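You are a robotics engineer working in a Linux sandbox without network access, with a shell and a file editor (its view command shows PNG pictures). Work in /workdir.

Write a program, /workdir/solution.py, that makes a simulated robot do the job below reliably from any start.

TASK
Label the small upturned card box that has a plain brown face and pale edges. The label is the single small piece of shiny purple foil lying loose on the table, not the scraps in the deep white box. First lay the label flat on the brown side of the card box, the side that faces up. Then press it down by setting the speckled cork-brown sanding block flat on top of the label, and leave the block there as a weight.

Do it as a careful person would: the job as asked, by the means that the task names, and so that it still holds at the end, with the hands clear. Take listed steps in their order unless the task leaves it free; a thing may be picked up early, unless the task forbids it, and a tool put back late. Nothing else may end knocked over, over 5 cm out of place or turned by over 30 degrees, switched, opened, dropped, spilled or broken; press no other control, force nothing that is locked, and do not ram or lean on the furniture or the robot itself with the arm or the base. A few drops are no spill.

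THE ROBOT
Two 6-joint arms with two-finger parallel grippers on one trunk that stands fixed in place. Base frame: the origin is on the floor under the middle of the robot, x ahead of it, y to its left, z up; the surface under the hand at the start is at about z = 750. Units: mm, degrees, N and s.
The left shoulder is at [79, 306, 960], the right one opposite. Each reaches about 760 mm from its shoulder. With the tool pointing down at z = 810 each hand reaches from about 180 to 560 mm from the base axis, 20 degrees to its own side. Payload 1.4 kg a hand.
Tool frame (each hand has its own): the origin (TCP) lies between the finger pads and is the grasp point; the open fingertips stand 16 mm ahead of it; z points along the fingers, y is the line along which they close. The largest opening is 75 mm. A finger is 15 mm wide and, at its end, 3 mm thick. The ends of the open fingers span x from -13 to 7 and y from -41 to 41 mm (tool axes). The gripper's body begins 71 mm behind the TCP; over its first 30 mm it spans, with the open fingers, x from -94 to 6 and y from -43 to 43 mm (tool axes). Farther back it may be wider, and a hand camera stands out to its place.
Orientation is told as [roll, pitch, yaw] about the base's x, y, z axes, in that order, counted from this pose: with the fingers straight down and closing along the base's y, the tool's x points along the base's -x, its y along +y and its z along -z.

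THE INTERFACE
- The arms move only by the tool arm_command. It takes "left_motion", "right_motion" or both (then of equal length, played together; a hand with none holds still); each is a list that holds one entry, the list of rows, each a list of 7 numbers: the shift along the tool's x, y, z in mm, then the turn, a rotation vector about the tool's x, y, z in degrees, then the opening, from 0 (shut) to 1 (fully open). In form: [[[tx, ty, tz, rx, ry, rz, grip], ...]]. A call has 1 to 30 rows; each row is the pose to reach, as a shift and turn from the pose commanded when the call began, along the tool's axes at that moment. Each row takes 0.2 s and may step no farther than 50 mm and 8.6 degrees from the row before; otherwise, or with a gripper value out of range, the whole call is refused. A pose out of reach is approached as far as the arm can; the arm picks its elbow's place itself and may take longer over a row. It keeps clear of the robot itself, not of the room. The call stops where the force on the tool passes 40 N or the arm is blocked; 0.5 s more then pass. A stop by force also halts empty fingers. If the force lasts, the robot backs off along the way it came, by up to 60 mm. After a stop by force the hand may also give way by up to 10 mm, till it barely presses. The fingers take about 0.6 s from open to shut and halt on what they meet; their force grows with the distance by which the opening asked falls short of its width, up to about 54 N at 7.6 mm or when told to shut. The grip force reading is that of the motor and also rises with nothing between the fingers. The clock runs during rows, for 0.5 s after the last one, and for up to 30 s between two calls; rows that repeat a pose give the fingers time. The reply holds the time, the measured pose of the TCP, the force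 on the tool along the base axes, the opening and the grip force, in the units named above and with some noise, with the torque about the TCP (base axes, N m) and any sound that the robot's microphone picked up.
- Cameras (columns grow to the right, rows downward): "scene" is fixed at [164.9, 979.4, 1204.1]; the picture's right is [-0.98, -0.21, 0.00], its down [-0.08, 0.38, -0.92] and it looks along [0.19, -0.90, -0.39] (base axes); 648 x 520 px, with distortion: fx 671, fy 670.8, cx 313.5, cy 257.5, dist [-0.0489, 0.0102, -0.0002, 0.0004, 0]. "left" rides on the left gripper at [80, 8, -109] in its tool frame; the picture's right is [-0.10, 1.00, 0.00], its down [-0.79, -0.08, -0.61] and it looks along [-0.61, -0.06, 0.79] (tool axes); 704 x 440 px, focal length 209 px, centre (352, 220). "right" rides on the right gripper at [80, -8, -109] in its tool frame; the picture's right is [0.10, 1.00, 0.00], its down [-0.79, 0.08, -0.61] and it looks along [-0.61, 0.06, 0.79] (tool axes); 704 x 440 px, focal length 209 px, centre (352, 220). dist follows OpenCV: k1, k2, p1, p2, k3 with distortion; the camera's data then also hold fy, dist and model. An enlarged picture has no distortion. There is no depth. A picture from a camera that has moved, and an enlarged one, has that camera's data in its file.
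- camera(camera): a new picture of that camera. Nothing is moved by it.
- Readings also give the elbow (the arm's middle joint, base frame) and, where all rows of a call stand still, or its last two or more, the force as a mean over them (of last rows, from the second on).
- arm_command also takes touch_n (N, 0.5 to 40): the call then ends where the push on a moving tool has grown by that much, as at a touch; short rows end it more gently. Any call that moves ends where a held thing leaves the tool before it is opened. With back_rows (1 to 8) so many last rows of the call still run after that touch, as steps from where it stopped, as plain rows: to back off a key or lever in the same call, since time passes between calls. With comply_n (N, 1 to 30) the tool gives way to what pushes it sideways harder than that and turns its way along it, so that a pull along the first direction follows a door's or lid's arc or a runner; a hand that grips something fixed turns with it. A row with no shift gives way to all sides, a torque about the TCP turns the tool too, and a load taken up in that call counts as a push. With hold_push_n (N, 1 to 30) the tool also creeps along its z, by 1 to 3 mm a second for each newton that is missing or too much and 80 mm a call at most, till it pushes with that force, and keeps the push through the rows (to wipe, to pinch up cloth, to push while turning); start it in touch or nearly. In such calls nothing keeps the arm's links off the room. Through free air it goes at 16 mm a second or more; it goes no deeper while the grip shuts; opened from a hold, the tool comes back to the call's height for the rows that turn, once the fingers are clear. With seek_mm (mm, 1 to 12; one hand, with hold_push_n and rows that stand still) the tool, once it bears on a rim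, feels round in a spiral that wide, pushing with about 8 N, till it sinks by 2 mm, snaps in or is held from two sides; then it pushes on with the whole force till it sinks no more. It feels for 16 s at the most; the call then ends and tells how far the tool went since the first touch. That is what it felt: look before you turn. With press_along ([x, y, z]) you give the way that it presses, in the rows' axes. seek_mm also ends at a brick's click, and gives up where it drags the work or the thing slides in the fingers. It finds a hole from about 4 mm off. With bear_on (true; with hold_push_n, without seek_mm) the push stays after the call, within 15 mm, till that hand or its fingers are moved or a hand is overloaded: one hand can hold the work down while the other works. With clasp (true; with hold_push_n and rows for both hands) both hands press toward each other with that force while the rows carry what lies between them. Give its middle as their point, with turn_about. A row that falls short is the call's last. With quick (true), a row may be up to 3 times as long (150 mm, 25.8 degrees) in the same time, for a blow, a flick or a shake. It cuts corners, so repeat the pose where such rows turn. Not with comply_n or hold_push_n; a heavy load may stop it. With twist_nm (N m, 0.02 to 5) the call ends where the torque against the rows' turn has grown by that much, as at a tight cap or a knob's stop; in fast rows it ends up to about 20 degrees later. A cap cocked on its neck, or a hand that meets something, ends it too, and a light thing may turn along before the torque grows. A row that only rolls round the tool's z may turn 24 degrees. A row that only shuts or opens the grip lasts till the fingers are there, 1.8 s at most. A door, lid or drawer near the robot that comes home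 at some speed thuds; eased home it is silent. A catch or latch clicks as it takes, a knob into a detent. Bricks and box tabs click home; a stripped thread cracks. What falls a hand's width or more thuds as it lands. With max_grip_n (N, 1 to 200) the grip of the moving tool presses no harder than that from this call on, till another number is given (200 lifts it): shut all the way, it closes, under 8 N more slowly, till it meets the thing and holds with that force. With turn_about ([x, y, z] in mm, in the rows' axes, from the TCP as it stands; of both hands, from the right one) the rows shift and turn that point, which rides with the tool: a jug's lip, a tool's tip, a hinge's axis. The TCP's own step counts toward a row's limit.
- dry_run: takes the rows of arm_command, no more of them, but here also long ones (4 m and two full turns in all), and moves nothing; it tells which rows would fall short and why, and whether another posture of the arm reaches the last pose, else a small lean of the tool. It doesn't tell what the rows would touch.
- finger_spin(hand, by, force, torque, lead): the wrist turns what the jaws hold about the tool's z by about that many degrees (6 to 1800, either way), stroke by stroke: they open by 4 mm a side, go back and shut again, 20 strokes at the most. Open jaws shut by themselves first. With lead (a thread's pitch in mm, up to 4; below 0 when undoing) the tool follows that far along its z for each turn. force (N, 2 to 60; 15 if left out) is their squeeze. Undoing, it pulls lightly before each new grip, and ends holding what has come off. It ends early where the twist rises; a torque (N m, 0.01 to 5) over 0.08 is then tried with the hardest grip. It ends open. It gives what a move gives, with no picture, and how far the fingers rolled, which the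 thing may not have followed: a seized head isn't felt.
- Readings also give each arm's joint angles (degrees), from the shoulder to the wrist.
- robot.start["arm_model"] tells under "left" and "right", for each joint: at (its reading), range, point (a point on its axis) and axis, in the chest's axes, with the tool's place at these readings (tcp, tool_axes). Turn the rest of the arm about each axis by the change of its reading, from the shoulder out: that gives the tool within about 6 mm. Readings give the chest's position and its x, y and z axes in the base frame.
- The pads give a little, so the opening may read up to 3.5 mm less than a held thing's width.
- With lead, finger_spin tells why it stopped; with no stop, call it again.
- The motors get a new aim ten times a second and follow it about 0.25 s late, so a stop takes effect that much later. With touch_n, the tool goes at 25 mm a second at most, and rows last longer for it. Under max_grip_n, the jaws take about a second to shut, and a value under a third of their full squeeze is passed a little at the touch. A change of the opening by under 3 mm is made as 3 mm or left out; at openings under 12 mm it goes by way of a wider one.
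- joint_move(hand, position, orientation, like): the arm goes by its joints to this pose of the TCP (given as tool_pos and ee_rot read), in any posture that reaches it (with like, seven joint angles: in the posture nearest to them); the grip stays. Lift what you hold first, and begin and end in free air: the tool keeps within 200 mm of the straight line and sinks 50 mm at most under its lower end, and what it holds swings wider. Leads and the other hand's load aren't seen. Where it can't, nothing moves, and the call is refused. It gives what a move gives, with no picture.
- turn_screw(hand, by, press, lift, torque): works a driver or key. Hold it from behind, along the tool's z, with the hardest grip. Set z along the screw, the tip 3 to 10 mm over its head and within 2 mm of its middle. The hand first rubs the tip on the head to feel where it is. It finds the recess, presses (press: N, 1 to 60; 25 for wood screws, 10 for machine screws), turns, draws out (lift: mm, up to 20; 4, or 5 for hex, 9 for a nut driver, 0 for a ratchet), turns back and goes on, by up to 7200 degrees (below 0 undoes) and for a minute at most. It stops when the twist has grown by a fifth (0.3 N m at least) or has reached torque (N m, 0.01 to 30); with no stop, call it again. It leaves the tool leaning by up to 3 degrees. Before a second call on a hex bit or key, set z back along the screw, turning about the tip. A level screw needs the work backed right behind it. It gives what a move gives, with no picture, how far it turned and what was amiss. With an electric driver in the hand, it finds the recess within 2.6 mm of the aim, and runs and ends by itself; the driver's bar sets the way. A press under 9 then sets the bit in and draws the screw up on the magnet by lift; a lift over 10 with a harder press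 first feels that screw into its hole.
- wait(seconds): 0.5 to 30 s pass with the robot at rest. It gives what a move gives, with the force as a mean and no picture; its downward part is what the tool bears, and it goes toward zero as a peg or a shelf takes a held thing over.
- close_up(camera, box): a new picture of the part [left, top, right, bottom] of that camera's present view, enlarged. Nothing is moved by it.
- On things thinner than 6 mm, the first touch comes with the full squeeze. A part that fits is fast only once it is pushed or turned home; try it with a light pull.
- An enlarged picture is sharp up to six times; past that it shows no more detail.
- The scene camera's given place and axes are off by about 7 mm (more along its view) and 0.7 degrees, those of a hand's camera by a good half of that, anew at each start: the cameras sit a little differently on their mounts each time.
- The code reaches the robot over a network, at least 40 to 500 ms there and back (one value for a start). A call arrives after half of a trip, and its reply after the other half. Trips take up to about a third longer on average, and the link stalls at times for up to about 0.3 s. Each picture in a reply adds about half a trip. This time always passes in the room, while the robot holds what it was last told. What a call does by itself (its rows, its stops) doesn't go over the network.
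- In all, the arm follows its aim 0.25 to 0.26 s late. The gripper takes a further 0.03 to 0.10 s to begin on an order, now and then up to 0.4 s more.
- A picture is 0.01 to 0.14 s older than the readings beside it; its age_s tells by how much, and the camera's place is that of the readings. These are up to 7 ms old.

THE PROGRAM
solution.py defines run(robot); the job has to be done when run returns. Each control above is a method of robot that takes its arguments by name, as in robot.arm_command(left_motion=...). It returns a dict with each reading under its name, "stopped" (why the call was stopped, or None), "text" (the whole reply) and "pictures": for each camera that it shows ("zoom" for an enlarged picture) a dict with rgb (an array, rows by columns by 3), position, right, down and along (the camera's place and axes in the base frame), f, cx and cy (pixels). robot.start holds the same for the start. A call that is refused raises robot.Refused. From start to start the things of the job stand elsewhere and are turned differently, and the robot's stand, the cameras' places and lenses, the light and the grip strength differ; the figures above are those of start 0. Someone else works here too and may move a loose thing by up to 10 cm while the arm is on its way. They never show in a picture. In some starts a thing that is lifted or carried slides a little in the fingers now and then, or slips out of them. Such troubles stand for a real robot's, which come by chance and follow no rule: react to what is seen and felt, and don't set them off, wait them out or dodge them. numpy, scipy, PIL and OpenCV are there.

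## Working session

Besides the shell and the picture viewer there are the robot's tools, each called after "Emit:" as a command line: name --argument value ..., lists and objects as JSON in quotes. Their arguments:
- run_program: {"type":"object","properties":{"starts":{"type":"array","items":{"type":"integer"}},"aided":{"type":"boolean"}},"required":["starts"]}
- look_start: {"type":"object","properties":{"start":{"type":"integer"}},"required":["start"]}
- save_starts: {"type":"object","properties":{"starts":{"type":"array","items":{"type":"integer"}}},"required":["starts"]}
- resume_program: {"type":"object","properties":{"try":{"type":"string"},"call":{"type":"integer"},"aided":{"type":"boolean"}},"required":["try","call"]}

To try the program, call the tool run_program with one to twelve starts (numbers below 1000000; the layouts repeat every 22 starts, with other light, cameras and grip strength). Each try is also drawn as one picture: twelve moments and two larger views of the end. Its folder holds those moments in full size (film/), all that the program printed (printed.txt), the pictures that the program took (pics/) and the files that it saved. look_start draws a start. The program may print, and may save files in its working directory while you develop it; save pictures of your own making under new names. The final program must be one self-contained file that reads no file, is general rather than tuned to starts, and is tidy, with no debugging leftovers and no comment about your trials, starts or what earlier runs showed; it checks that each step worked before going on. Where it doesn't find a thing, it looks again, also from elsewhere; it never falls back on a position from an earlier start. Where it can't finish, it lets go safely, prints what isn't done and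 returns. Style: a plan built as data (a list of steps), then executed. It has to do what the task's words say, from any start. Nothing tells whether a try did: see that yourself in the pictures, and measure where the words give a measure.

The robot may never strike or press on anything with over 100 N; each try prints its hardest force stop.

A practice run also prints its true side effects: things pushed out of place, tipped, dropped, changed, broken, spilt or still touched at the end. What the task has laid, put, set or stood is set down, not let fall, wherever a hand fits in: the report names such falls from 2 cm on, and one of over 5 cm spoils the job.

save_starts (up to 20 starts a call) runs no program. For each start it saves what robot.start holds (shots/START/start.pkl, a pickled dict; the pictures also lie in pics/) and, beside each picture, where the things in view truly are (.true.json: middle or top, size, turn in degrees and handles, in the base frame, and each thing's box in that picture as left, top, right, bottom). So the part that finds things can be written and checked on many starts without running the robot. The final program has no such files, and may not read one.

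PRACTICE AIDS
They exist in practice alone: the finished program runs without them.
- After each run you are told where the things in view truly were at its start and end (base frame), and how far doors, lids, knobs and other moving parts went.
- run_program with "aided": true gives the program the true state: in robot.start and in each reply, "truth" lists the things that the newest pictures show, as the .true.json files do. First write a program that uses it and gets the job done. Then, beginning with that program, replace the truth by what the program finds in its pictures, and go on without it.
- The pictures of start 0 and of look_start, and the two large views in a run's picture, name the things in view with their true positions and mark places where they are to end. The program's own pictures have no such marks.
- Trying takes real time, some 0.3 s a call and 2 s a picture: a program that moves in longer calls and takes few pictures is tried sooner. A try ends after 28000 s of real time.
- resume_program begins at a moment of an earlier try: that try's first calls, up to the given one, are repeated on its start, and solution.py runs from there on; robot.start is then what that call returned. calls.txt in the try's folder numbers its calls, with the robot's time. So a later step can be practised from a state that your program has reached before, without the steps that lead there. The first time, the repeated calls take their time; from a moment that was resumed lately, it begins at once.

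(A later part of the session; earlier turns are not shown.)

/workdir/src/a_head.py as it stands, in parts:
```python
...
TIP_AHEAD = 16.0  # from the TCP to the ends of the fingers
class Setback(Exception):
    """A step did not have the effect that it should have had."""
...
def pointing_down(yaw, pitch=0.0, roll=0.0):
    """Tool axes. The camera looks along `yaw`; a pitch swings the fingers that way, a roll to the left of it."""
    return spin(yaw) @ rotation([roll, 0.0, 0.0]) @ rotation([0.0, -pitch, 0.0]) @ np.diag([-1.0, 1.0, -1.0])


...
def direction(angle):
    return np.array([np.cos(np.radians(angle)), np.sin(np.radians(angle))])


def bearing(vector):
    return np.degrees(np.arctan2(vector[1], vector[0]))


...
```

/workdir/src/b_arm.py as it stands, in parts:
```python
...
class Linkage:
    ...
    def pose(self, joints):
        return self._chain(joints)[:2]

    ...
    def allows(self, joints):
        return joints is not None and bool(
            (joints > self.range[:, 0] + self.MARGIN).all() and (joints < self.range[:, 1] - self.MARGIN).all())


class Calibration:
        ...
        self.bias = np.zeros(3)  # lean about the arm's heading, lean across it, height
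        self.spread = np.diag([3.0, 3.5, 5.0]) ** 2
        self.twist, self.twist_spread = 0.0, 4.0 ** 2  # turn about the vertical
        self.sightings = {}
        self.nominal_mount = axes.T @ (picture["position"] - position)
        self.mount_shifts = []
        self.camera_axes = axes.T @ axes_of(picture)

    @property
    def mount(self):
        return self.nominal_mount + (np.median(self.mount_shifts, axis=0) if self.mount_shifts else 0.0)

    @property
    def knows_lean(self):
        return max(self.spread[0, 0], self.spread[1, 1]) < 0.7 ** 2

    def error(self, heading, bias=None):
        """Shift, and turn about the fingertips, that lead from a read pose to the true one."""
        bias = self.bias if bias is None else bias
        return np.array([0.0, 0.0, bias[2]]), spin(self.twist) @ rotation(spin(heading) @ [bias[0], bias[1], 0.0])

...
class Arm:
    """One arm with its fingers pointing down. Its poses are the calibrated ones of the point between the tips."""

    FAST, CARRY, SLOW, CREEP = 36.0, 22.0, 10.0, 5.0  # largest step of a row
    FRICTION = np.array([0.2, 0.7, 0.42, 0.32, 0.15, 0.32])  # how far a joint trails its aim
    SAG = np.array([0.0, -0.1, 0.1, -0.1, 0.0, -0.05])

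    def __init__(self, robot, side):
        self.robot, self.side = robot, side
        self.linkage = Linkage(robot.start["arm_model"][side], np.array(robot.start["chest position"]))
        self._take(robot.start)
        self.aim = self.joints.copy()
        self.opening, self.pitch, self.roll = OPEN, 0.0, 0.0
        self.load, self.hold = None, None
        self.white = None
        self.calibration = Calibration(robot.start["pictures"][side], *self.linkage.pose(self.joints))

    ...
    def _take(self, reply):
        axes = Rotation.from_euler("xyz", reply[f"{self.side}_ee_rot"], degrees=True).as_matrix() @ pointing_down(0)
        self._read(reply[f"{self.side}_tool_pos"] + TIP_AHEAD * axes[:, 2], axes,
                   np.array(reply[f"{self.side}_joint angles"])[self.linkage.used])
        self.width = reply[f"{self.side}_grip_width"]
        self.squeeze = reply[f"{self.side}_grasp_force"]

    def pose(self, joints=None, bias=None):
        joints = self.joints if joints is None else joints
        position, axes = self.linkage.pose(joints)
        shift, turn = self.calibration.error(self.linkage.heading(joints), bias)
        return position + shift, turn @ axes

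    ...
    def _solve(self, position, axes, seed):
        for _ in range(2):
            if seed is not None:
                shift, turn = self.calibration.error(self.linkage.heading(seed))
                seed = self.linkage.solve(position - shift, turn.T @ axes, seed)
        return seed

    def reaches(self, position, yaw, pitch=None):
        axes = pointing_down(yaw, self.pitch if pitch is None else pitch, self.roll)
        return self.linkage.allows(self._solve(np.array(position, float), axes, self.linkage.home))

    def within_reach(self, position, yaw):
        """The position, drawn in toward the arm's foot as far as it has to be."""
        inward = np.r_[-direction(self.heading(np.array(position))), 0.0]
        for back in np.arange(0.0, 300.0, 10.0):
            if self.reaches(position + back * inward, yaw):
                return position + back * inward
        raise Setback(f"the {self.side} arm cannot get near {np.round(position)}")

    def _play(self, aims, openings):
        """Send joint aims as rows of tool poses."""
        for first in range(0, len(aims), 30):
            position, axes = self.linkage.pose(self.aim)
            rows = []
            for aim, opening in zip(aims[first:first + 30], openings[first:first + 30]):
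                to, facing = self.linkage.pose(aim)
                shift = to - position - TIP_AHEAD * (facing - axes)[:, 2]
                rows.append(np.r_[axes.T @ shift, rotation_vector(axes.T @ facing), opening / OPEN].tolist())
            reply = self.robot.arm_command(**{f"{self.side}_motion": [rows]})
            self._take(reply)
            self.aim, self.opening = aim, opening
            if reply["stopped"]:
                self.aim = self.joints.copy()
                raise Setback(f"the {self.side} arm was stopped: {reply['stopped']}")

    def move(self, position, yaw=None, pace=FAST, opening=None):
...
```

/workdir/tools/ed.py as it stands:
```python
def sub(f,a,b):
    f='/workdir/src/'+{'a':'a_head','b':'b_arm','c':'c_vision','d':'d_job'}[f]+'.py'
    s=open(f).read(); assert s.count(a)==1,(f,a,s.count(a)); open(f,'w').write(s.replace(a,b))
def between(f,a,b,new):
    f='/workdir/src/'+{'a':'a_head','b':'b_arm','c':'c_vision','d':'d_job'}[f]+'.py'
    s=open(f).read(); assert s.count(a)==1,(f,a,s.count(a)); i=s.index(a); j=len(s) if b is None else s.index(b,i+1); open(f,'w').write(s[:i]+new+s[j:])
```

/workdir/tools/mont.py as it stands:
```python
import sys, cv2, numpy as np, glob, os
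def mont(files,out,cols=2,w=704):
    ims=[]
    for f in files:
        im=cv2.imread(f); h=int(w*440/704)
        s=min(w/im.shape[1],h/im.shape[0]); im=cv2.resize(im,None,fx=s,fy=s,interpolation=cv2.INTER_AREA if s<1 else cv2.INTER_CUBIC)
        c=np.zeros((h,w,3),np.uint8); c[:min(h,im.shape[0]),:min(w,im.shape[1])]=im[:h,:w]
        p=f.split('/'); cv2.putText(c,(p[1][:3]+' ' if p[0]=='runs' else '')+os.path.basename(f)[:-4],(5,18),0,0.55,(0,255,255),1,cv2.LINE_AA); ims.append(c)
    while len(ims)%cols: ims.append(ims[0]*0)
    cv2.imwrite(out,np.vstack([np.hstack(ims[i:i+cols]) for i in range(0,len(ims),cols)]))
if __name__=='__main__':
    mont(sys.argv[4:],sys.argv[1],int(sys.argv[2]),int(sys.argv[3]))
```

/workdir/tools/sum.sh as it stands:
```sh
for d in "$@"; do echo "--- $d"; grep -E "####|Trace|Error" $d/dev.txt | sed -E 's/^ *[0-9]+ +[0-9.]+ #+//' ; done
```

View /workdir/start0/pics/000_scene.png

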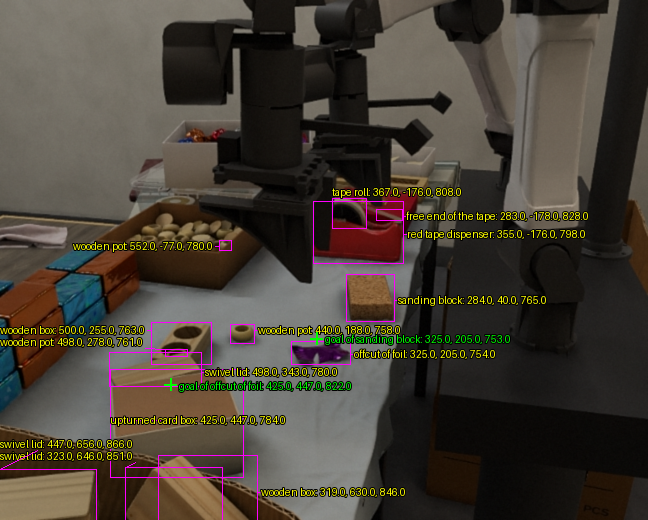

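```bash
cd /workdir && tools/sum.sh runs/016_* runs/017_* | cut -c1-150
```

```text
bash: tools/sum.sh: Permission denied
```

```bash
cd /workdir && cut -c1-230 runs/011_start0/dev.txt; cat runs/011_start0/printed.txt | tail -20
```

```text
  0   0.0 r LOOK  card[-18.1  22.6   3. ] sand[-0.7 12.5  2.7] labe[-7.6 15.8  0.4] | b [ 2.7  4.5  2.3] sd [ 0.4  0.4  2.4] tw0.0 m [ 4.9 -1.  -1.2] 1 
  0   0.0 l LOOK  card[ 0.3  3.3  0.6] sand[ 1.1 -0.7  0.6] labe[-0.2  0.1  1.5] | b [-2.4 -1.6  3. ] sd [ 0.8  0.6  2.6] tw0.0 m [ 0.2  3.6 -7.4] 1 
  0   0.0 ===== find the card box
  1   2.2 r move [ 271.6   31.8  975. ] y0 p0 v36 err [ 0.1  1.   1.3] dy-0.1 F [-1.9 -4.  -3.2] w74.9 
  2   6.3 r move [ 260. -330.  975.] y0 p0 v36 err [-0.3 -1.2 -1.6] dy0.4 F [-2.4  1.1 -1.9] w74.9 
  3   8.8 l move [ 448.4  459.8  889. ] y22 p0 v36 err [-0.2 -0.6 -0.3] dy-0.3 F [-6.5 -1.9 -1.2] w74.9 
  4   8.8 l LOOK  card[-2.2 -0.6 -0.1] | b [-2.6 -1.9  1.1] sd [ 0.6  0.4  0.4] tw-0.8 m [ 0.1  3.6 -7.4] 2 
  4   8.8 ===== bring the label within reach
  4   8.8 ===== pick up the label
  5  12.8 l move [ 348.4  196.6  864. ] y-20 p0 v36 err [-0.9  0.2 -0.2] dy-0.1 F [ 1.8  0.1  0.1] w74.9 
  6  12.8 l LOOK  card[ 3.7 -0.2 -0.2] sand[ 0.1 -2.5  0.2] labe[-0.6  0.4 -1.7] | b [-1.8 -1.5  1.8] sd [ 0.3  0.4  1.4] tw-0.5 m [ 0.1  3.6 -7.5] 3 
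  7  16.3 l move [ 324.4  205.4  864. ] y-64 p0 v36 err [-0.4  0.9 -0.2] dy0.2 F [ 2.7 -0.4 -0.6] w74.9 
  8  18.6 l move [ 324.4  205.4  771. ] y-64 p0 v22 err [-1.8 -0.3 -1.1] dy-0.2 F [-0.1 -0.2  1.7] w74.9 
  9  18.6 l LOOK  labe[ 0.6  1.5 -0.4] | b [-1.8 -1.5  1.8] sd [ 0.3  0.4  1.4] tw-0.5 m [ 0.1  3.6 -7.5] 4 
 10  20.7 l grip 22.0 w 22.0 f 0.0 [ 322.3  205.3  769.4] foil[325.0, 205.0, 754.0] z[761, 754, 756, 760] open1.0 sand[284.0, 40.0, 765.0] y-77.0 ft[750.0, 780.0]
 11  23.1 l move [ 325.6  206.5  744. ] y-63 p0 v5 err [-3.1  0.1  8.5] dy-0.2 F [-3.6 -0.3 10.2] w22.0 
 11  23.1    learn_height [-1.8 -1.7 -1.7]
 12  24.8 l grip 0.0 w 1.1 f 54.1 [ 324.7  207.2  749.2] foil[328.0, 202.0, 757.0] z[771, 758, 765, 777] open0.55 sand[284.0, 40.0, 765.0] y-77.0 ft[750.0, 780.0]
 13  26.9 l move [ 324.7  207.2  769.2] y-63 p0 v5 err [-0.4  0.4  0.9] dy0.0 F [-0.7 -0.7 -1.8] w1.1 foil[327.0, 202.0, 776.0] z[790, 779, 784, 794] open0.56
 14  29.1 l move [ 324.3  207.6  864. ] y-63 p0 v22 err [-0.2  0.9  0.7] dy0.0 F [-1.6  0.5 -3.2] w1.1 foil[327.0, 202.0, 871.0] z[885, 874, 879, 889] open0.56
 15  29.1 l LOOK  | b [-1.8 -1.7 -1.7] sd [ 0.3  0.4  0.9] tw-0.5 m [ 0.1  3.6 -7.5] 4 hold [ 4.7  2.4] -0.8
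 15  29.1 ===== lay the label on the box
 16  34.2 l move [ 441.1  425.1  889. ] y-60 p0 v22 err [-0.2 -0.6 -0.1] dy-0.2 F [-5.  -1.5 -0.7] w1.1 foil[446.0, 419.0, 895.0] z[909, 899, 904, 913] open0.55
 17  34.2 l LOOK  card[ 0.2  2.6  0.1] | b [-1.9 -1.6 -0.4] sd [ 0.4  0.5  0.5] tw-0.5 m [ 0.1  3.6 -7.5] 4 hold [ 3.7  2.2] -0.8
 18  37.6 l move [ 421.5  451.7  840.2] y-60 p0 v10 err [-0.1  0.1 -0.3] dy-0.0 F [-1.3 -0.5  1. ] w1.1 foil[427.0, 446.0, 845.0] z[859, 849, 853, 863] open0.58
 20  40.4 l move [ 421.5  452.2  813.2] y-60 p0 v5 err [ 0.3  0.2  6.5] dy-0.4 F [ 1.4  0.1  5. ] w1.1 foil[427.0, 447.0, 826.0] z[840, 828, 834, 846] open0.56
 21  41.6 l grip 34.0 w 33.8 f 0.0 [ 422.1  453.5  819.9] foil[432.0, 452.0, 823.0] z[826, 828, 832, 834] open0.81 sand[284.0, 40.0, 765.0] y-77.0 ft[750.0, 780.0]
 22  43.5 l move [ 422.1  453.5  833.9] y-60 p0 v5 err [-0.7 -0.7 -0.6] dy0.0 F [ 0.3  0.2 -2.3] w34.2 
 23  45.0 l move [ 421.3  452.8  864. ] y-60 p0 v22 err [ 0.9 -0.8  0.5] dy0.0 F [-0.1 -0.7 -3.3] w34.2 
 24  46.2 l grip 75.0 w 74.9 f 0.1 [ 422.   452.4  865.7] foil[429.0, 452.0, 824.0] z[831, 828, 831, 834] open0.83 sand[284.0, 40.0, 765.0] y-77.0 ft[750.0, 780.0]
 25  47.5 l move [ 437.7  427.9  895. ] y-61 p0 v36 err [-1.  -0.3 -1.1] dy-0.3 F [-4.  -0.5 -1.7] w74.9 
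 26  47.5 l LOOK  card[ 1.3  0.  -0.2] labe[ 1.3 -0.5 -7.4]^ | b [-2.2 -1.6  0.2] sd [ 0.4  0.5  0.4] tw-0.5 m [ 0.1  3.6 -7.6] 5 
 26  47.5 ===== bring the block within reach
 26  47.5 ===== pick up the block
 27  52.9 l move [ 300.3   18.5  864. ] y-50 p0 v36 err [ 0.4  0.7  0.6] dy-0.2 F [-1.9  2.2  0.2] w74.9 
 28  52.9 l LOOK  sand[ 0.8 -0.7 -0.1] | b [-2.2 -1.6  0.8] sd [ 0.5  0.6  1. ] tw-0.4 m [ 0.1  3.6 -7.5] 6 
 29  55.7 l move [ 283.9   43.2  864. ] y-77 p0 v36 err [-0.3  1.   0.2] dy-0.3 F [ 2.9 -4.1  0.3] w74.9 
 30  57.5 l move [ 283.9   43.2  794. ] y-77 p0 v22 err [-0.3  0.3 -0.4] dy0.0 F [-0.1  0.   2.2] w74.9 
 31  57.5 l LOOK  sand[ 4.3 -1.2  0.2] | b [-2.2 -1.7  2.3] sd [ 0.6  0.6  1. ] tw-0.4 m [ 0.1  3.6 -7.5] 6 
 32  61.1 l move [ 287.4   42.7  760. ] y-77 p0 v5 err [-1.2  1.2 -0.1] dy0.1 F [-0.1  0.   2.4] w74.9 
 33  62.5 l grip 50.0 w 61.2 f 53.9 [ 285.7   44.2  759.2] foil[429.0, 452.0, 824.0] z[831, 828, 831, 834] open0.83 sand[285.0, 40.0, 765.0] y-77.0 ft[750.0, 780.0]
 34  64.5 l move [ 285.7   44.2  779.2] y-77 p0 v5 err [-0.8  0.8 -1.4] dy0.0 F [ 0.  -0.5 -1.9] w61.2 sand[284.0, 41.0, 783.0] y-77.0 ft[768.0, 798.0]
 35  66.6 l move [ 284.9   45.1  864. ] y-77 p0 v22 err [-1.1  0.8 -1.3] dy0.0 F [ 1.   0.1 -2.8] w61.2 sand[283.0, 41.0, 868.0] y-76.0 ft[853.0, 883.0]
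 36  66.6 l LOOK  | b [-2.2 -1.7  2.3] sd [ 0.6  0.6  1. ] tw-0.4 m [ 0.1  3.6 -7.5] 6 hold [ 4.  0.] 9.2
 36  66.6 ===== set the block on the label
 37  73.5 l move [ 488.4  352.9  889. ] y21 p0 v22 err [-1.4  0.4 -0.9] dy-0.1 F [-7.4 -1.4 -2.1] w61.2 sand[492.0, 354.0, 897.0] y20.0 ft[881.0, 913.0]
 38  73.5 l LOOK  card[-1.8 -1.   0.3] labe[-2.4 -0.3 -8.7]^ | b [-2.2 -1.8  1.9] sd [ 0.4  0.3  0.9] tw-0.4 m [ 0.1  3.6 -7.5] 6 hold [ 4.  0.] 9.2
 39  76.8 l move [ 422.8  450.4  864. ] y19 p0 v22 err [-0.8 -0.5 -2.1] dy-0.2 F [ 6.1  1.4 -0.2] w61.2 sand[427.0, 451.0, 870.0] y19.0 ft[854.0, 885.0]
 40  78.1 l move [ 422.8  450.4  850.2] y19 p0 v10 err [-0.9  1.4 -1.6] dy0.1 F [ 0.   0.3  1.7] w61.2 sand[427.0, 453.0, 857.0] y19.0 ft[841.0, 874.0]
 42  81.2 l move [ 422.8  450.4  821.2] y19 p0 v5 err [-1.5 -0.6  4.4] dy-0.2 F [ 0.4 -0.1  2.8] w61.2 sand[426.0, 452.0, 834.0] y19.0 ft[819.0, 850.0]
 43  82.7 l move [ 422.8  450.4  818.7] y19 p0 v5 err [-1.6 -0.4  5.9] dy0.1 F [ 1.6  1.4  5.8] w61.2 sand[426.0, 453.0, 834.0] y19.0 ft[818.0, 849.0]
 44  84.2 l move [ 422.8  450.4  816.2] y19 p0 v5 err [-2.6  0.6  8.3] dy0.1 F [ 2.2  0.6  7.6] w61.2 sand[425.0, 453.0, 833.0] y19.0 ft[818.0, 849.0]
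 46  86.3 l grip 75.0 w 74.9 f 0.0 [ 418.3  450.8  824.1] foil[433.0, 453.0, 819.0] z[819, 819, 819, 819] open0.97 sand[424.0, 452.0, 834.0] y19.0 ft[819.0, 849.0]
 47  89.6 l move [ 418.3  450.8  862.1] y19 p0 v5 err [-1.  -0.1 -0.4] dy0.0 F [-0.1 -0.2 -2. ] w74.9 
 48  90.7 l grip 75.0 w 74.9 f 0.1 [ 417.4  450.8  861.8] foil[433.0, 453.0, 819.0] z[819, 819, 819, 819] open0.96 sand[424.0, 452.0, 834.0] y19.0 ft[819.0, 849.0]
 49  90.7 ===== take the hands clear
 50  93.0 l move [ 371.  431.  975.] y19 p0 v36 err [-0.9  1.5  0.1] dy0.1 F [ 0.3  0.7 -1.4] w74.9 
 51  95.1 l move [ 260.  340.  975.] y0 p0 v36 err [-0.7 -0.5  1.2] dy0.2 F [ 2.6  0.7  2.2] w74.9 
 51  95.1 END foil[433.0, 453.0, 819.0] z[819, 819, 819, 819] open0.96 card[425.0, 447.0, 784.0] y-60.0 ft[750.0, 819.0] sand[424.0, 452.0, 834.0] y19.0 ft[819.0, 849.0]
Done: the label lies on the box, under the sanding block.
```

```bash
cd /workdir && sh tools/sum.sh runs/012_* runs/013_* runs/014_* runs/015_* runs/016_* runs/017_* | cut -c1-130
```

```text
--- runs/012_start0
 variant {}
 laid foil[423.0, 449.0, 822.0] z[822, 819, 829, 825] open0.98
 variant {'spread': 18.0, 'closing': (13.0, 8.0, 4.0, 0.0)}
 laid foil[311.0, 201.0, 753.0] z[756, 753, 761, 754] open0.84
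 variant {'closing': (0.0,), 'mg': 14}
 laid foil[418.0, 443.0, 824.0] z[822, 829, 831, 832] open0.61
--- runs/012_start12
 variant {'closing': (0.0,), 'mg': 14}
 variant {'closing': (15.0, 8.0, 0.0), 'press': 3.0}
 variant {}
 laid foil[363.0, 226.0, 823.0] z[827, 827, 832, 831] open0.85
--- runs/012_start14
 variant {'spread': 18.0, 'closing': (13.0, 8.0, 4.0, 0.0)}
 variant {'closing': (0.0,), 'mg': 14}
 variant {'closing': (15.0, 8.0, 0.0), 'press': 3.0}
--- runs/012_start4
 variant {'closing': (15.0, 8.0, 0.0), 'press': 3.0}
 laid foil[363.0, 232.0, 822.0] z[828, 829, 823, 827] open0.9
 variant {}
 laid foil[315.0, 0.0, 754.0] z[762, 751, 756, 763] open0.74
 variant {'spread': 18.0, 'closing': (13.0, 8.0, 4.0, 0.0)}
--- runs/013_start12
--- runs/013_start14
 laid foil[401.0, 286.0, 823.0] z[833, 826, 834, 830] open0.82
 laid foil[402.0, 285.0, 823.0] z[829, 828, 833, 830] open0.73
--- runs/013_start7
 laid foil[283.0, 291.0, 823.0] z[839, 831, 833, 825] open0.81
 laid foil[287.0, 290.0, 823.0] z[833, 829, 832, 821] open0.65
--- runs/014_start12
 13  24.1 Traceback (most recent call last):
--- runs/015_start0
 20  35.9 Traceback (most recent call last):
--- runs/015_start12
 17  29.1 Traceback (most recent call last):
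--- runs/016_start12
 variant {'s': 40}
 F 6.3 L67/67 W48/48 z[1, 8, 7, 12] c[275, 56, 752] o1.00
 w29.0 F 6.9 L65/66 W47/47 z[1, 9, 8, 14] c[278, 57, 753] o1.00
 w18.2 F 6.6 L63/64 W46/47 z[1, 10, 9, 15] c[280, 59, 753] o1.00
 w8.8 F 5.5 L52/55 W48/47 z[1, 8, 9, 15] c[279, 59, 753] o0.86
 w1.3 F 5.5 L48/39 W46/41 z[9, 2, 18, 11] c[279, 59, 754] o0.68
 F 7.5 L49/40 W46/42 z[8, 2, 17, 12] c[266, 205, 823] o0.69
 w10.3 F 0.9 L49/43 W46/42 z[8, 2, 16, 11] c[265, 202, 823] o0.76
 w20.3 F 1.0 L50/46 W46/43 z[8, 2, 13, 12] c[263, 199, 823] o0.77
 w30.4 F 1.9 L53/49 W46/43 z[8, 2, 11, 10] c[261, 196, 823] o0.81
 w40.3 F 1.0 L53/49 W46/44 z[8, 2, 10, 8] c[259, 191, 823] o0.82
 w50.2 F 1.8 L51/48 W47/43 z[7, 2, 14, 12] c[257, 187, 823] o0.80
 laid L51/47 W46/43 z[10, 3, 14, 11] c[257, 186, 823] o0.79
--- runs/016_start13
 variant {'s': 28, 'turn': 0}
!!!!! the fingertips did not come to bear on the label L66/68 W48/48 z[11, 4, 6, 10] c[275, 55, 754] o1.00
--- runs/016_start14
 variant {'s': 40}
 F 5.4 L68/67 W47/47 z[1, 8, 7, 12] c[376, 156, 752] o1.00
 w30.1 F 4.5 L61/65 W47/48 z[2, 9, 4, 14] c[376, 156, 753] o0.98
 w17.8 F 5.5 L50/53 W47/47 z[4, 7, 4, 13] c[376, 156, 754] o0.82
 w8.5 F 5.5 L47/43 W45/47 z[7, 8, 5, 13] c[377, 156, 754] o0.74
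 w1.5 F 5.8 L41/34 W46/46 z[7, 3, 3, 9] c[378, 156, 754] o0.58
 F 7.0 L42/33 W46/45 z[7, 2, 4, 10] c[329, 260, 823] o0.56
 w10.2 F 6.1 L46/42 W47/44 z[6, 0, 8, 10] c[330, 262, 823] o0.64
 w20.0 F 6.4 L52/50 W44/41 z[11, 2, 12, 11] c[331, 262, 823] o0.77
 w30.0 F 5.3 L56/52 W44/44 z[11, 1, 9, 6] c[330, 262, 822] o0.79
 w40.0 F 5.5 L56/52 W44/43 z[11, 1, 9, 6] c[326, 262, 822] o0.78
 w50.3 F 5.9 L56/52 W44/44 z[10, 1, 9, 8] c[323, 263, 823] o0.78
 laid L54/52 W44/44 z[12, 1, 9, 7] c[322, 263, 822] o0.78
--- runs/016_start9
 variant {'s': 28, 'turn': 0}
 F 6.1 L64/65 W49/48 z[3, 9, 9, 15] c[326, 205, 753] o1.00
 w17.3 F 5.8 L65/65 W48/48 z[2, 10, 9, 15] c[324, 208, 753] o1.00
 w8.5 F 7.0 L66/66 W49/47 z[3, 9, 10, 13] c[323, 209, 753] o1.00
 w0.0 F 7.1 L64/64 W47/47 z[8, 10, 10, 14] c[322, 211, 753] o1.00
!!!!! the label is not in the hand L66/66 W48/48 z[9, 9, 9, 12] c[322, 211, 753] o1.00
--- runs/017_start12
 variant {'s': 18, 'spots': [(-9, 0), (16, 0)]}
 SPOT -9 0
 F 6.4 L66/66 W48/48 z[1, 10, 8, 12] c[275, 56, 752] o1.00
 w7.6 F 6.8 L65/64 W46/47 z[3, 11, 10, 14] c[277, 58, 753] o1.00
 w0.0 F 5.7 L64/63 W46/47 z[7, 8, 11, 18] c[278, 57, 754] o1.00
!!!!! the label is not in the hand L65/64 W46/47 z[9, 13, 8, 12] c[278, 58, 754] o1.00
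 SPOT 16 0
 F 5.8 L65/63 W47/48 z[13, 15, 2, 10] c[279, 58, 754] o1.00
 w7.7 F 6.1 L65/62 W46/47 z[11, 14, 7, 12] c[283, 59, 754] o1.00
 w0.0 F 6.0 L65/64 W45/47 z[11, 8, 7, 11] c[286, 61, 753] o1.00
!!!!! the label is not in the hand L66/64 W46/48 z[9, 7, 8, 10] c[286, 61, 753] o1.00
--- runs/017_start13
 variant {'s': 18, 'spots': [(-18, 0), (0, 15)]}
 SPOT -18 0
 F 6.8 L67/68 W49/47 z[1, 1, 8, 12] c[276, 55, 752] o1.00
 w9.2 F 6.7 L67/66 W49/48 z[2, 4, 9, 12] c[277, 56, 752] o1.00
 w0.0 F 6.9 L66/65 W44/47 z[2, 7, 12, 16] c[278, 55, 755] o1.00
!!!!! the label is not in the hand L66/66 W45/48 z[5, 8, 7, 11] c[278, 55, 753] o1.00
 SPOT 0 15
!!!!! the label has gone from under the hand L66/66 W45/48 z[5, 8, 7, 11] c[278, 55, 753] o1.00
--- runs/017_start14
 variant {'s': 18, 'spots': [(-9, 0), (0, -15)]}
 SPOT -9 0
 F 5.6 L67/68 W48/48 z[2, 8, 8, 12] c[376, 156, 752] o1.00
 w6.0 F 5.3 L65/66 W48/48 z[5, 8, 8, 11] c[384, 160, 752] o1.00
 w0.0 F 4.7 L64/67 W48/47 z[6, 8, 8, 12] c[386, 162, 752] o1.00
!!!!! the label is not in the hand L64/68 W48/48 z[7, 7, 7, 12] c[385, 162, 753] o1.00
 SPOT 0 -15
!!!!! the left hand cannot get at the label L64/68 W48/48 z[7, 7, 7, 12] c[385, 162, 753] o1.00
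--- runs/017_start17
 variant {'s': 18, 'spots': [(16, 0), (-9, 0)]}
 SPOT 16 0
 F 7.1 L67/68 W48/47 z[6, 7, 2, 11] c[276, 56, 752] o1.00
 w8.8 F 5.7 L66/68 W49/48 z[7, 6, 6, 12] c[280, 58, 753] o1.00
 w0.0 F 6.4 L67/67 W48/47 z[7, 6, 8, 11] c[283, 60, 753] o1.00
!!!!! the label is not in the hand L68/68 W48/47 z[7, 6, 5, 10] c[282, 62, 753] o1.00
 SPOT -9 0
 F 7.7 L67/68 W49/48 z[1, 8, 6, 12] c[282, 62, 752] o1.00
 w7.9 F 6.3 L66/67 W49/48 z[2, 7, 9, 13] c[285, 64, 752] o1.00
 w0.0 F 6.4 L67/66 W48/47 z[2, 8, 8, 12] c[289, 66, 752] o1.00
!!!!! the label is not in the hand L67/68 W49/47 z[3, 7, 6, 11] c[287, 68, 752] o1.00
--- runs/017_start4
 variant {'s': 18, 'spots': [(0, 15), (-18, 0)]}
 SPOT 0 15
 F 5.5 L65/67 W48/47 z[2, 9, 8, 13] c[325, 5, 752] o1.00
 w8.3 F 4.5 L61/66 W45/47 z[7, 9, 8, 13] c[326, 7, 753] o1.00
 w0.0 F 4.3 L58/62 W45/47 z[7, 8, 10, 13] c[327, 8, 754] o1.00
!!!!! the label is not in the hand L57/62 W47/47 z[11, 8, 7, 12] c[325, 11, 753] o0.99
 SPOT -18 0
 F 5.5 L48/66 W47/43 z[8, 0, 11, 28] c[324, 11, 755] o0.92
 w8.6 F 4.7 L50/30 W37/45 z[12, 8, 21, 28] c[324, 6, 758] o0.67
 w0.8 F 4.3 L54/19 W37/44 z[12, 4, 21, 24] c[325, 3, 757] o0.64
 F 11.4 L52/19 W36/44 z[12, 4, 22, 25] c[359, 233, 826] o0.57
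 w11.7 F 10.2 L52/33 W37/46 z[12, 0, 21, 24] c[357, 237, 825] o0.71
 w23.7 F 9.5 L59/43 W41/44 z[10, 0, 21, 9] c[355, 237, 823] o0.78
 w35.9 F 10.3 L59/51 W39/44 z[11, 1, 16, 7] c[353, 234, 822] o0.84
 laid L58/47 W39/45 z[13, 4, 18, 8] c[350, 235, 823] o0.82
 F 1.3 L58/47 W39/45 z[13, 4, 18, 8] c[350, 235, 823] o0.82
 w62.1 F 2.0 L58/47 W39/45 z[13, 4, 18, 8] c[350, 235, 823] o0.82
 w61.4 F 1.7 L58/47 W39/45 z[13, 4, 18, 8] c[350, 235, 823] o0.82
 weighed L60/58 W43/49 z[0, 1, 0, 1] c[379, 334, 751] o0.95
--- runs/017_start9
 variant {'s': 18, 'spots': [(0, -15), (-9, 0)]}
 SPOT 0 -15
 F 5.7 L65/67 W50/48 z[2, 5, 8, 15] c[326, 205, 752] o1.00
 w8.3 F 6.5 L66/59 W46/43 z[12, 3, 7, 23] c[329, 202, 756] o1.00
 w0.0 F 6.5 L62/48 W45/42 z[17, 6, 11, 29] c[331, 201, 758] o0.89
!!!!! the label is not in the hand L64/53 W46/43 z[13, 8, 11, 26] c[331, 203, 757] o0.93
 SPOT -9 0
 F 4.8 L54/51 W45/43 z[2, 11, 14, 31] c[330, 202, 756] o0.86
 w7.6 F 5.2 L48/42 W45/44 z[5, 10, 16, 33] c[328, 200, 757] o0.76
 w0.0 F 5.0 L46/39 W45/46 z[9, 8, 22, 32] c[327, 201, 758] o0.75
!!!!! the label is not in the hand L54/38 W47/45 z[14, 19, 15, 27] c[328, 203, 758] o0.78
```

```bash
cd /workdir && python3 -c "
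import json,glob
f=sorted(glob.glob('shots/0/pics/*left.true.json')+glob.glob('shots/0/*left.true.json'))
print(f)
d=json.load(open(f[0]))
for t in (d if isinstance(d,list) else d.get('things',d)):
    if t['name'] in ('offcut of foil','upturned card box','sanding block') or 'goal' in t['name']: print(json.dumps(t)[:1200])
"
```

```text
['shots/0/pics/000_left.true.json']
{"name": "offcut of foil", "centre": [325.0, 205.0, 754.0], "corners": [[367.0, 200.0, 756.0], [342.0, 241.0, 760.0], [283.0, 211.0, 761.0], [306.0, 169.0, 754.0]], "top_z": 761.0, "own_corners": [[283.0, 211.0, 761.0], [306.0, 169.0, 754.0], [367.0, 200.0, 756.0], [342.0, 241.0, 760.0]], "lies_open": 1.0, "box": [222, 126, 272, 175]}
{"name": "upturned card box", "centre": [425.0, 447.0, 784.0], "size": [92.0, 120.0, 69.0], "yaw": -60.0, "tilt": 0, "foot_top_z": [750.0, 819.0], "box": [356, 153, 439, 247]}
{"name": "sanding block", "centre": [284.0, 40.0, 765.0], "size": [110.0, 62.0, 30.0], "yaw": -77.0, "tilt": 0, "foot_top_z": [750.0, 780.0], "box": [79, 102, 180, 169]}
```

```bash
cd /workdir && cat tools/x7.py | head -30; ls runs/011_start0/pics runs/017_start13/pics; python3 tools/mont.py view/a.png 2 704 runs/011_start0/pics/039_left.png runs/011_start0/pics/041_left.png runs/017_start13/pics/0[23]*_left.png 2>&1 | tail -1; cat runs/020_start13/printed.txt | tail -5 | cut -c1-400
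```

```text
def _run(robot):
    job = Job(robot); arm = job.left; job.park(job.right)
    arm.travel([330, 200, 950], 0.0)
    position, axes = arm.linkage.pose(arm.aim); first = True
    for y in (30.0, 250.0):
      for z in (750.0, 820.0):
        out = []
        for yaw in range(-150, 121, 30):
            rows = []; xs = np.arange(360.0, 150.0, -10.0)
            if abs(wrap(yaw - arm.heading(np.array([260.0, y])))) > 105: continue
            for x in xs:
                to = np.array([x, y, z]); facing = pointing_down(yaw)
                rows.append(np.r_[axes.T @ (to - position - TIP_AHEAD * (facing - axes)[:, 2]), rotation_vector(axes.T @ facing), 1.0].tolist())
            o = robot.dry_run(left_motion=[rows])
            _p('####', y, z, yaw, o['text'][:330].replace('\n', ' | '))
runs/011_start0/pics:
000_left.json
000_left.png
000_right.json
000_right.png
000_scene.json
000_scene.png
005_left.json
005_left.png
008_left.json
008_left.png
012_left.json
012_left.png
019_left.json
019_left.png
022_left.json
022_left.png
024_left.json
024_left.png
033_left.json
033_left.png
036_left.json
036_left.png
039_left.json
039_left.png
046_left.json
046_left.png
049_left.json
049_left.png
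052_left.json
052_left.png
062_left.json
062_left.png

runs/017_start13/pics:
000_left.json
000_left.png
000_right.json
000_right.png
000_scene.json
000_scene.png
005_left.json
005_left.png
007_left.json
007_left.png
011_left.json
011_left.png
017_zoom.json
017_zoom.png
021_left.json
021_left.png
025_left.json
025_left.png
027_left.json
027_left.png
031_left.json
031_left.png
AttributeError: 'NoneType' object has no attribute 'shape'
```

```bash
cd /workdir && python3 tools/mont.py view/a.png 2 704 runs/011_start0/pics/049_left.png runs/011_start0/pics/052_left.png runs/011_start0/pics/062_left.png runs/017_start13/pics/031_left.png; tail -12 runs/017_start13/dev.txt | cut -c1-200
```

```text
 18  27.5 #####!!!!! the label is not in the hand L66/66 W45/48 z[5, 8, 7, 11] c[278, 55, 753] o1.00
 18  27.5 #### SPOT 0 15
 19  30.7 l move [ 330.  230.  950.] y-15 p0 v36 err [-0.8  1.6 -1.5] dy-0.1 F [-3.   0.5 -2. ] w75.0 
 20  30.7 l LOOK  card[ 0.1 -0.6 -0.9] sand[ -2.8 -16.5  -0.4] labe[-2.6 -6.4 -9. ] | b [-2.1 -1.5  1.6] sd [ 0.4  0.6  1.3] tw0.3 m [ 2.1 -5.6  1.1] 1 
 21  33.8 l move [ 291.6   29.6  864. ] y-49 p0 v36 err [-0.2 -0.1 -0.3] dy-0.1 F [-5.7  6.2 -0.3] w75.0 
 22  33.8 l LOOK  sand[ -0.  -12.6   0.8] labe[-16.5 -11.   84.8] | b [-2.1 -1.7  2.1] sd [ 0.5  0.6  1.6] tw0.4 m [ 2.1 -5.6  1.1] 1 
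 23  38.4 l move [ 247.7   38.2  864. ] y23 p0 v36 err [ 2.3  0.8  0.2] dy0.1 F [ 2.7 -3.  -0.7] w75.0 
 24  40.6 l move [ 247.7   38.2  771. ] y23 p0 v22 err [-1.   1.3 -0.7] dy0.1 F [ 0.6  0.1  2. ] w75.0 
 25  40.6 l LOOK  card[ 3.2  2.6 -1.2] sand[ 1.3 -7.7 -0.2] labe[ 1.4 -2.1 -7.9] | b [-0.7 -0.5  2.3] sd [ 0.3  0.3  1.1] tw0.6 m [ 2.2 -5.6  1. ] 2 
 25  40.6 #####!!!!! the label has gone from under the hand L66/66 W45/48 z[5, 8, 7, 11] c[278, 55, 753] o1.00
 26  43.1 l move [ 246.6   39.4  864. ] y23 p0 v22 err [ 0.7  0.9  0.6] dy0.0 F [-0.9 -0.8 -2.8] w75.0 
 26  43.1 END foil[278.0, 55.0, 753.0] z[755, 758, 757, 761] open1.0 card[259.0, 253.0, 784.0] y-83.0 ft[750.0, 819.0] sand[325.0, -83.0, 765.0] y34.0 ft[750.0, 780.0]
```

View /workdir/view/a.png

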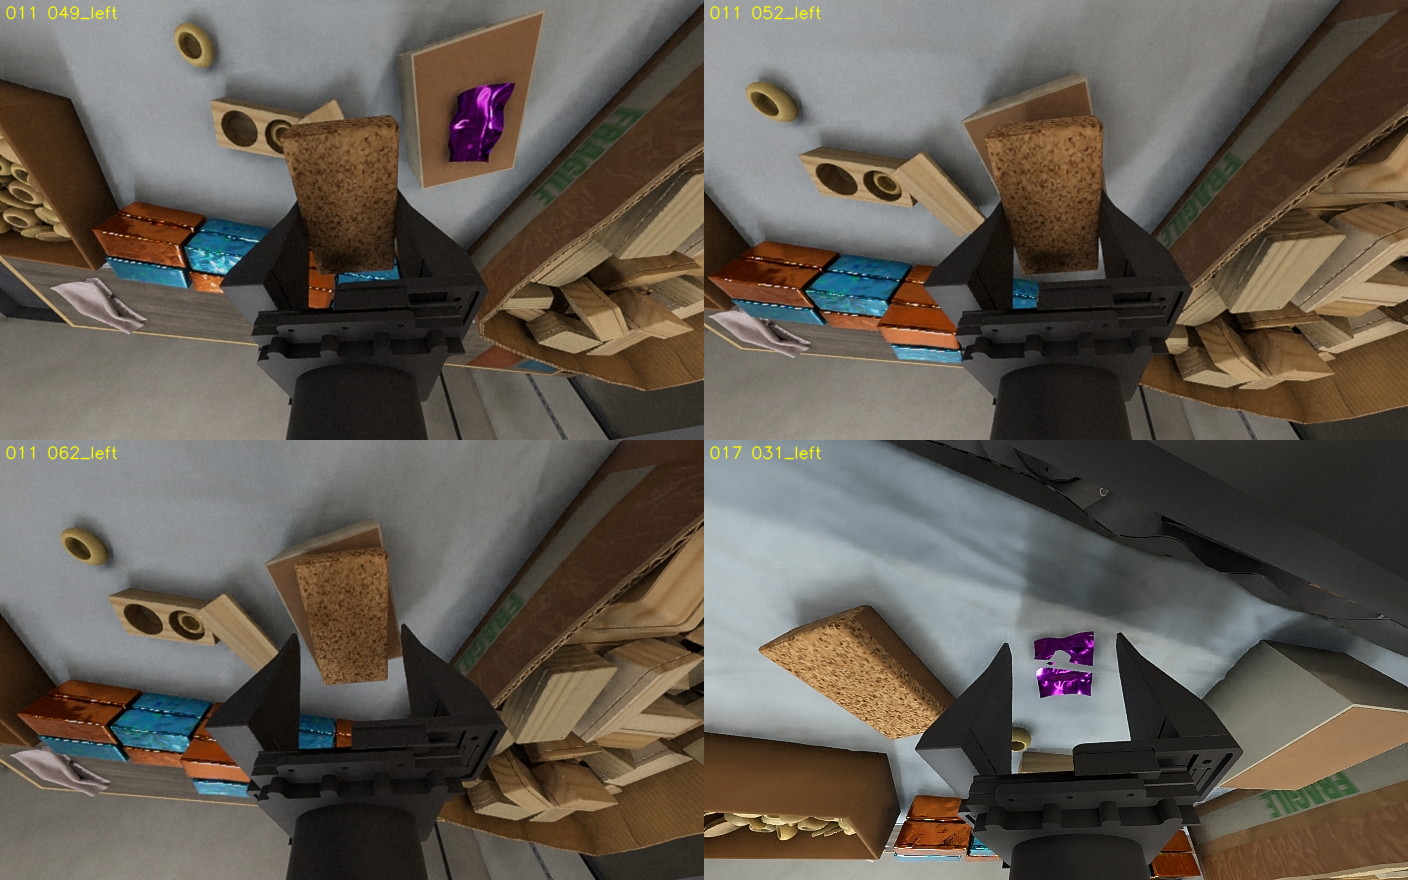

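```bash
cd /workdir && cp src_v1/*.py src/ && diff <(cat src_v1/*.py) <(cat src/*.py); grep -n "roll\|opening=" src/*.py; PYTHONPATH=tools python3 - <<'EOF'
from ed import *
# arm: falling short, the robot's own body, resynchronising
sub('b','''    @property
    def knows_lean(self):
        return max(self.spread[0, 0], self.spread[1, 1]) < 0.7 ** 2

''','')
sub('b','''        self.aim = self.joints.copy()
        self.opening, self.pitch''','''        self.aim, self.aim_known = self.joints.copy(), True
        self.opening, self.pitch''')
between('b','    def reaches(self','    def within_reach','''    def reaches(self, position, yaw, pitch=None):
        """Whether the arm has this pose, with the hand and its camera clear of the robot's own stand."""
        ahead, aside = direction(yaw)
        if position[0] < self.NEAREST + 25 * abs(aside) + 70 * max(0.0, -ahead):
            return False
        axes = pointing_down(yaw, self.pitch if pitch is None else pitch)
        return self.linkage.allows(self._solve(np.array(position, float), axes, self.linkage.home))

''')
between('b','    def within_reach','    def _play','''    def within_reach(self, position, yaw):
        """The position, drawn toward the middle of the arm's range as far as it has to be."""
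        inward = np.r_[direction(bearing(self.linkage.foot + [300.0, 0.0] - position[:2])), 0.0]
        for back in np.arange(0.0, 300.0, 10.0):
            if self.reaches(position + back * inward, yaw):
                return position + back * inward
        raise Setback(f"the {self.side} arm cannot get near {np.round(position)}")

''')
sub('b','''    FRICTION = np''','''    NEAREST = 205.0  # least x of the fingertips
    FRICTION = np''')
sub('b','''            if reply["stopped"]:
                self.aim = self.joints.copy()
                raise Setback(f"the {self.side} arm was stopped: {reply['stopped']}")
''','''            trouble = reply["stopped"] or next((key for key in reply if "out of reach" in key), None)
            if trouble:
                self.aim, self.aim_known = self.joints.copy(), False
                raise Setback(f"the {self.side} arm was stopped: {trouble}")

    def renew_aim(self):
        """Rows count from the commanded pose, which a stop leaves unknown: command one outright, in free air."""
        if not self.aim_known:
            position, axes = self.linkage.pose(self.aim)
            angles = Rotation.from_matrix(axes @ pointing_down(0).T).as_euler("xyz", degrees=True)
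            like = np.zeros(7)
            like[self.linkage.used] = self.aim
            self._take(self.robot.joint_move(hand=self.side, position=(position - TIP_AHEAD * axes[:, 2]).tolist(),
                                             orientation=angles.tolist(), like=like.tolist()))
            self.aim_known = True
''')
EOF
sed -n 100,135p src/b_arm.py; python3 - <<'EOF'
import pickle
d=pickle.load(open('/workdir/runs/012_start12/dev.pkl','rb'))
for o in d['log']:
    if o.get('stopped'): print(o['text'][:900]); break
EOF
grep -l "left the tool" runs/*/dev.txt
```

```text
src/a_head.py:114:    sides = np.roll(polygon, -1, axis=0) - polygon
src/c_vision.py:190:                     for a, b in zip(corners, np.roll(corners, -1, axis=0))])
src/d_job.py:8:                 opening=(7.0, 14.0, 21.0, 28.0, 36.0), press=5.0, half_width=52.0, measure=label_hold),
src/d_job.py:10:                 opening=(OPEN,), press=7.0, half_width=74.0, measure=block_hold),
class Arm:
    """One arm with its fingers pointing down. Its poses are the calibrated ones of the point between the tips."""

    FAST, CARRY, SLOW, CREEP = 36.0, 22.0, 10.0, 5.0  # largest step of a row
    NEAREST = 205.0  # least x of the fingertips
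    FRICTION = np.array([0.2, 0.7, 0.42, 0.32, 0.15, 0.32])  # how far a joint trails its aim
    SAG = np.array([0.0, -0.1, 0.1, -0.1, 0.0, -0.05])

    def __init__(self, robot, side):
        self.robot, self.side = robot, side
        self.linkage = Linkage(robot.start["arm_model"][side], np.array(robot.start["chest position"]))
        self._take(robot.start)
        self.aim, self.aim_known = self.joints.copy(), True
        self.opening, self.pitch = OPEN, 0.0
        self.load, self.hold = None, None
        self.white = None
        self.calibration = Calibration(robot.start["pictures"][side], *self.linkage.pose(self.joints))

    def _read(self, position, axes, coarse):
        fine = self.linkage.solve(position, axes, coarse)
        self.joints = coarse if fine is None else fine

    def _take(self, reply):
        axes = Rotation.from_euler("xyz", reply[f"{self.side}_ee_rot"], degrees=True).as_matrix() @ pointing_down(0)
        self._read(reply[f"{self.side}_tool_pos"] + TIP_AHEAD * axes[:, 2], axes,
                   np.array(reply[f"{self.side}_joint angles"])[self.linkage.used])
        self.width = reply[f"{self.side}_grip_width"]
        self.squeeze = reply[f"{self.side}_grasp_force"]

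    def pose(self, joints=None, bias=None):
        joints = self.joints if joints is None else joints
        position, axes = self.linkage.pose(joints)
        shift, turn = self.calibration.error(self.linkage.heading(joints), bias)
        return position + shift, turn @ axes

    @property
runs/009_start0/dev.txt
```

```bash
cd /workdir && cat > tools/mover.py <<'EOF'
import pickle,sys,glob,numpy as np
for d in sys.argv[1:]:
    try: D=pickle.load(open(d+'/dev.pkl','rb'))
    except Exception: continue
    last={}
    for i,o in enumerate(D['log']):
        for t in o.get('truth') or []:
            n=t['name']
            if n in('upturned card box','sanding block','offcut of foil') and t['centre'][2]<790:
                c=np.array(t['centre'])
                if n in last and np.linalg.norm(c-last[n][0])>25:
                    j=last[n][1]
                    print(d,n,last[n][0],'->',c,'yaw',last[n][2],t.get('yaw'),'calls',j,i,'t',D['log'][j].get('t'),o.get('t'),'L',D['log'][j].get('left_tool_pos'),o.get('left_tool_pos'),'w',o.get('left_grip_width'))
                last[n]=(c,i,t.get('yaw'))
EOF
python3 tools/mover.py runs/0{08,09,1}* | cut -c1-260; grep -B3 -A3 "left the tool" runs/009_start0/dev.txt | cut -c1-220
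```

```text
runs/009_start0 upturned card box [425. 447. 784.] -> [387. 395. 784.] yaw -60.0 -61.0 calls 4 5 t None 12.5 L None [350.5, 194.6, 876.6] w 74.9
runs/011_start3 sanding block [472. -94. 781.] -> [431.  11. 784.] yaw -74.0 1.0 calls 40 45 t 78.4 90.3 L [256.9, 338.6, 989.8] [256.9, 338.7, 989.8] w 74.4
runs/012_start12 upturned card box [264. 207. 784.] -> [356. 219. 784.] yaw 153.0 155.0 calls 4 5 t None 9.4 L None [287.9, 30.7, 878.2] w 75.1
runs/013_start12 offcut of foil [286.  58. 772.] -> [268.  80. 756.] yaw None None calls 35 38 t 52.6 56.3 L [271.9, 57.1, 786.8] [271.7, 56.6, 880.5] w 75.1
runs/013_start14 upturned card box [335. 264. 784.] -> [405. 290. 784.] yaw 93.0 95.0 calls 4 5 t None 11.1 L None [400.7, 142.2, 878.1] w 75.0
runs/015_start12 upturned card box [264. 207. 784.] -> [333. 227. 784.] yaw 153.0 158.0 calls 4 5 t None 9.4 L None [287.9, 30.9, 877.6] w 75.1
runs/017_start12 upturned card box [264. 207. 784.] -> [321. 206. 784.] yaw 153.0 155.0 calls 4 5 t None 9.8 L None [287.8, 30.2, 877.9] w 75.1
runs/017_start4 offcut of foil [325.   5. 771.] -> [396. 290. 789.] yaw None None calls 32 70 t 61.4 135.5 L [300.2, 0.8, 785.9] [352.5, 233.1, 842.4] w 61.4
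runs/017_start4 offcut of foil [396. 290. 789.] -> [379. 334. 751.] yaw None None calls 70 71 t 135.5 137.0 L [352.5, 233.1, 842.4] [351.2, 232.8, 839.9] w 74.9
 50  82.7 l move [ 313.6  201.1  747. ] y-72 p0 v5 err [-1.8  0.7  6.5] dy-0.0 F [-4.1  2.1  8.1] w74.9 
 50  82.7    learn_height [-1.5 -1.4 -0.5]
 51  84.3 l grip 63.0 w 63.5 f 3.9 [ 312.6  201.7  749.9] foil[310.0, 207.0, 759.0] z[751, 754, 751, 754] open0.95 sand[284.0, 40.0, 765.0] y-77.0 ft[750.0, 780.0]
 52  85.3 !!!!! Setback('the left arm was stopped: stopped in row 3 (left hand): the held thing left the tool; the commanded pose is now the measured one')
 52  85.3 ===== bring the label within reach
 53  87.8 l move [ 312.6  203.   864. ] y-73 p0 v22 err [-0.   0.5 -0. ] dy0.0 F [ 0.3 -1.1 -2.1] w62.7 foil[309.0, 208.0, 758.0] z[750, 754, 751, 754] open0.98
 55  89.5 l grip 75.0 w 74.5 f 0.1 [ 313.   202.4  865.2] foil[309.0, 208.0, 758.0] z[750, 754, 751, 754] open0.98 sand[284.0, 40.0, 765.0] y-77.0 ft[750.0, 780.0]
--
 69 111.6 l move [ 312.9  204.7  747. ] y-75 p0 v5 err [-2.5  1.1  6.6] dy-0.2 F [-4.3  2.   9.2] w74.5 
 69 111.6    learn_height [-1.4 -1.4 -0.4]
 70 113.1 l grip 63.0 w 63.5 f 2.8 [ 311.7  206.1  749.7] foil[310.0, 209.0, 759.0] z[750, 755, 751, 754] open0.97 sand[284.0, 40.0, 765.0] y-77.0 ft[750.0, 780.0]
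 71 114.7 !!!!! Setback('the left arm was stopped: stopped in row 3 (left hand): the held thing left the tool; the commanded pose is now the measured one')
 71 114.7 ===== bring the label within reach
 72 117.2 l move [ 312.1  205.8  864. ] y-75 p0 v22 err [ 0.5  0.8  0.5] dy0.0 F [-0.1 -1.3 -2.2] w63.1 foil[309.0, 209.0, 758.0] z[750, 754, 751, 754] open0.99
 74 118.8 l grip 75.0 w 74.9 f 0.0 [ 312.5  205.9  865.2] foil[309.0, 209.0, 758.0] z[750, 754, 751, 754] open0.99 sand[284.0, 40.0, 765.0] y-77.0 ft[750.0, 780.0]
```

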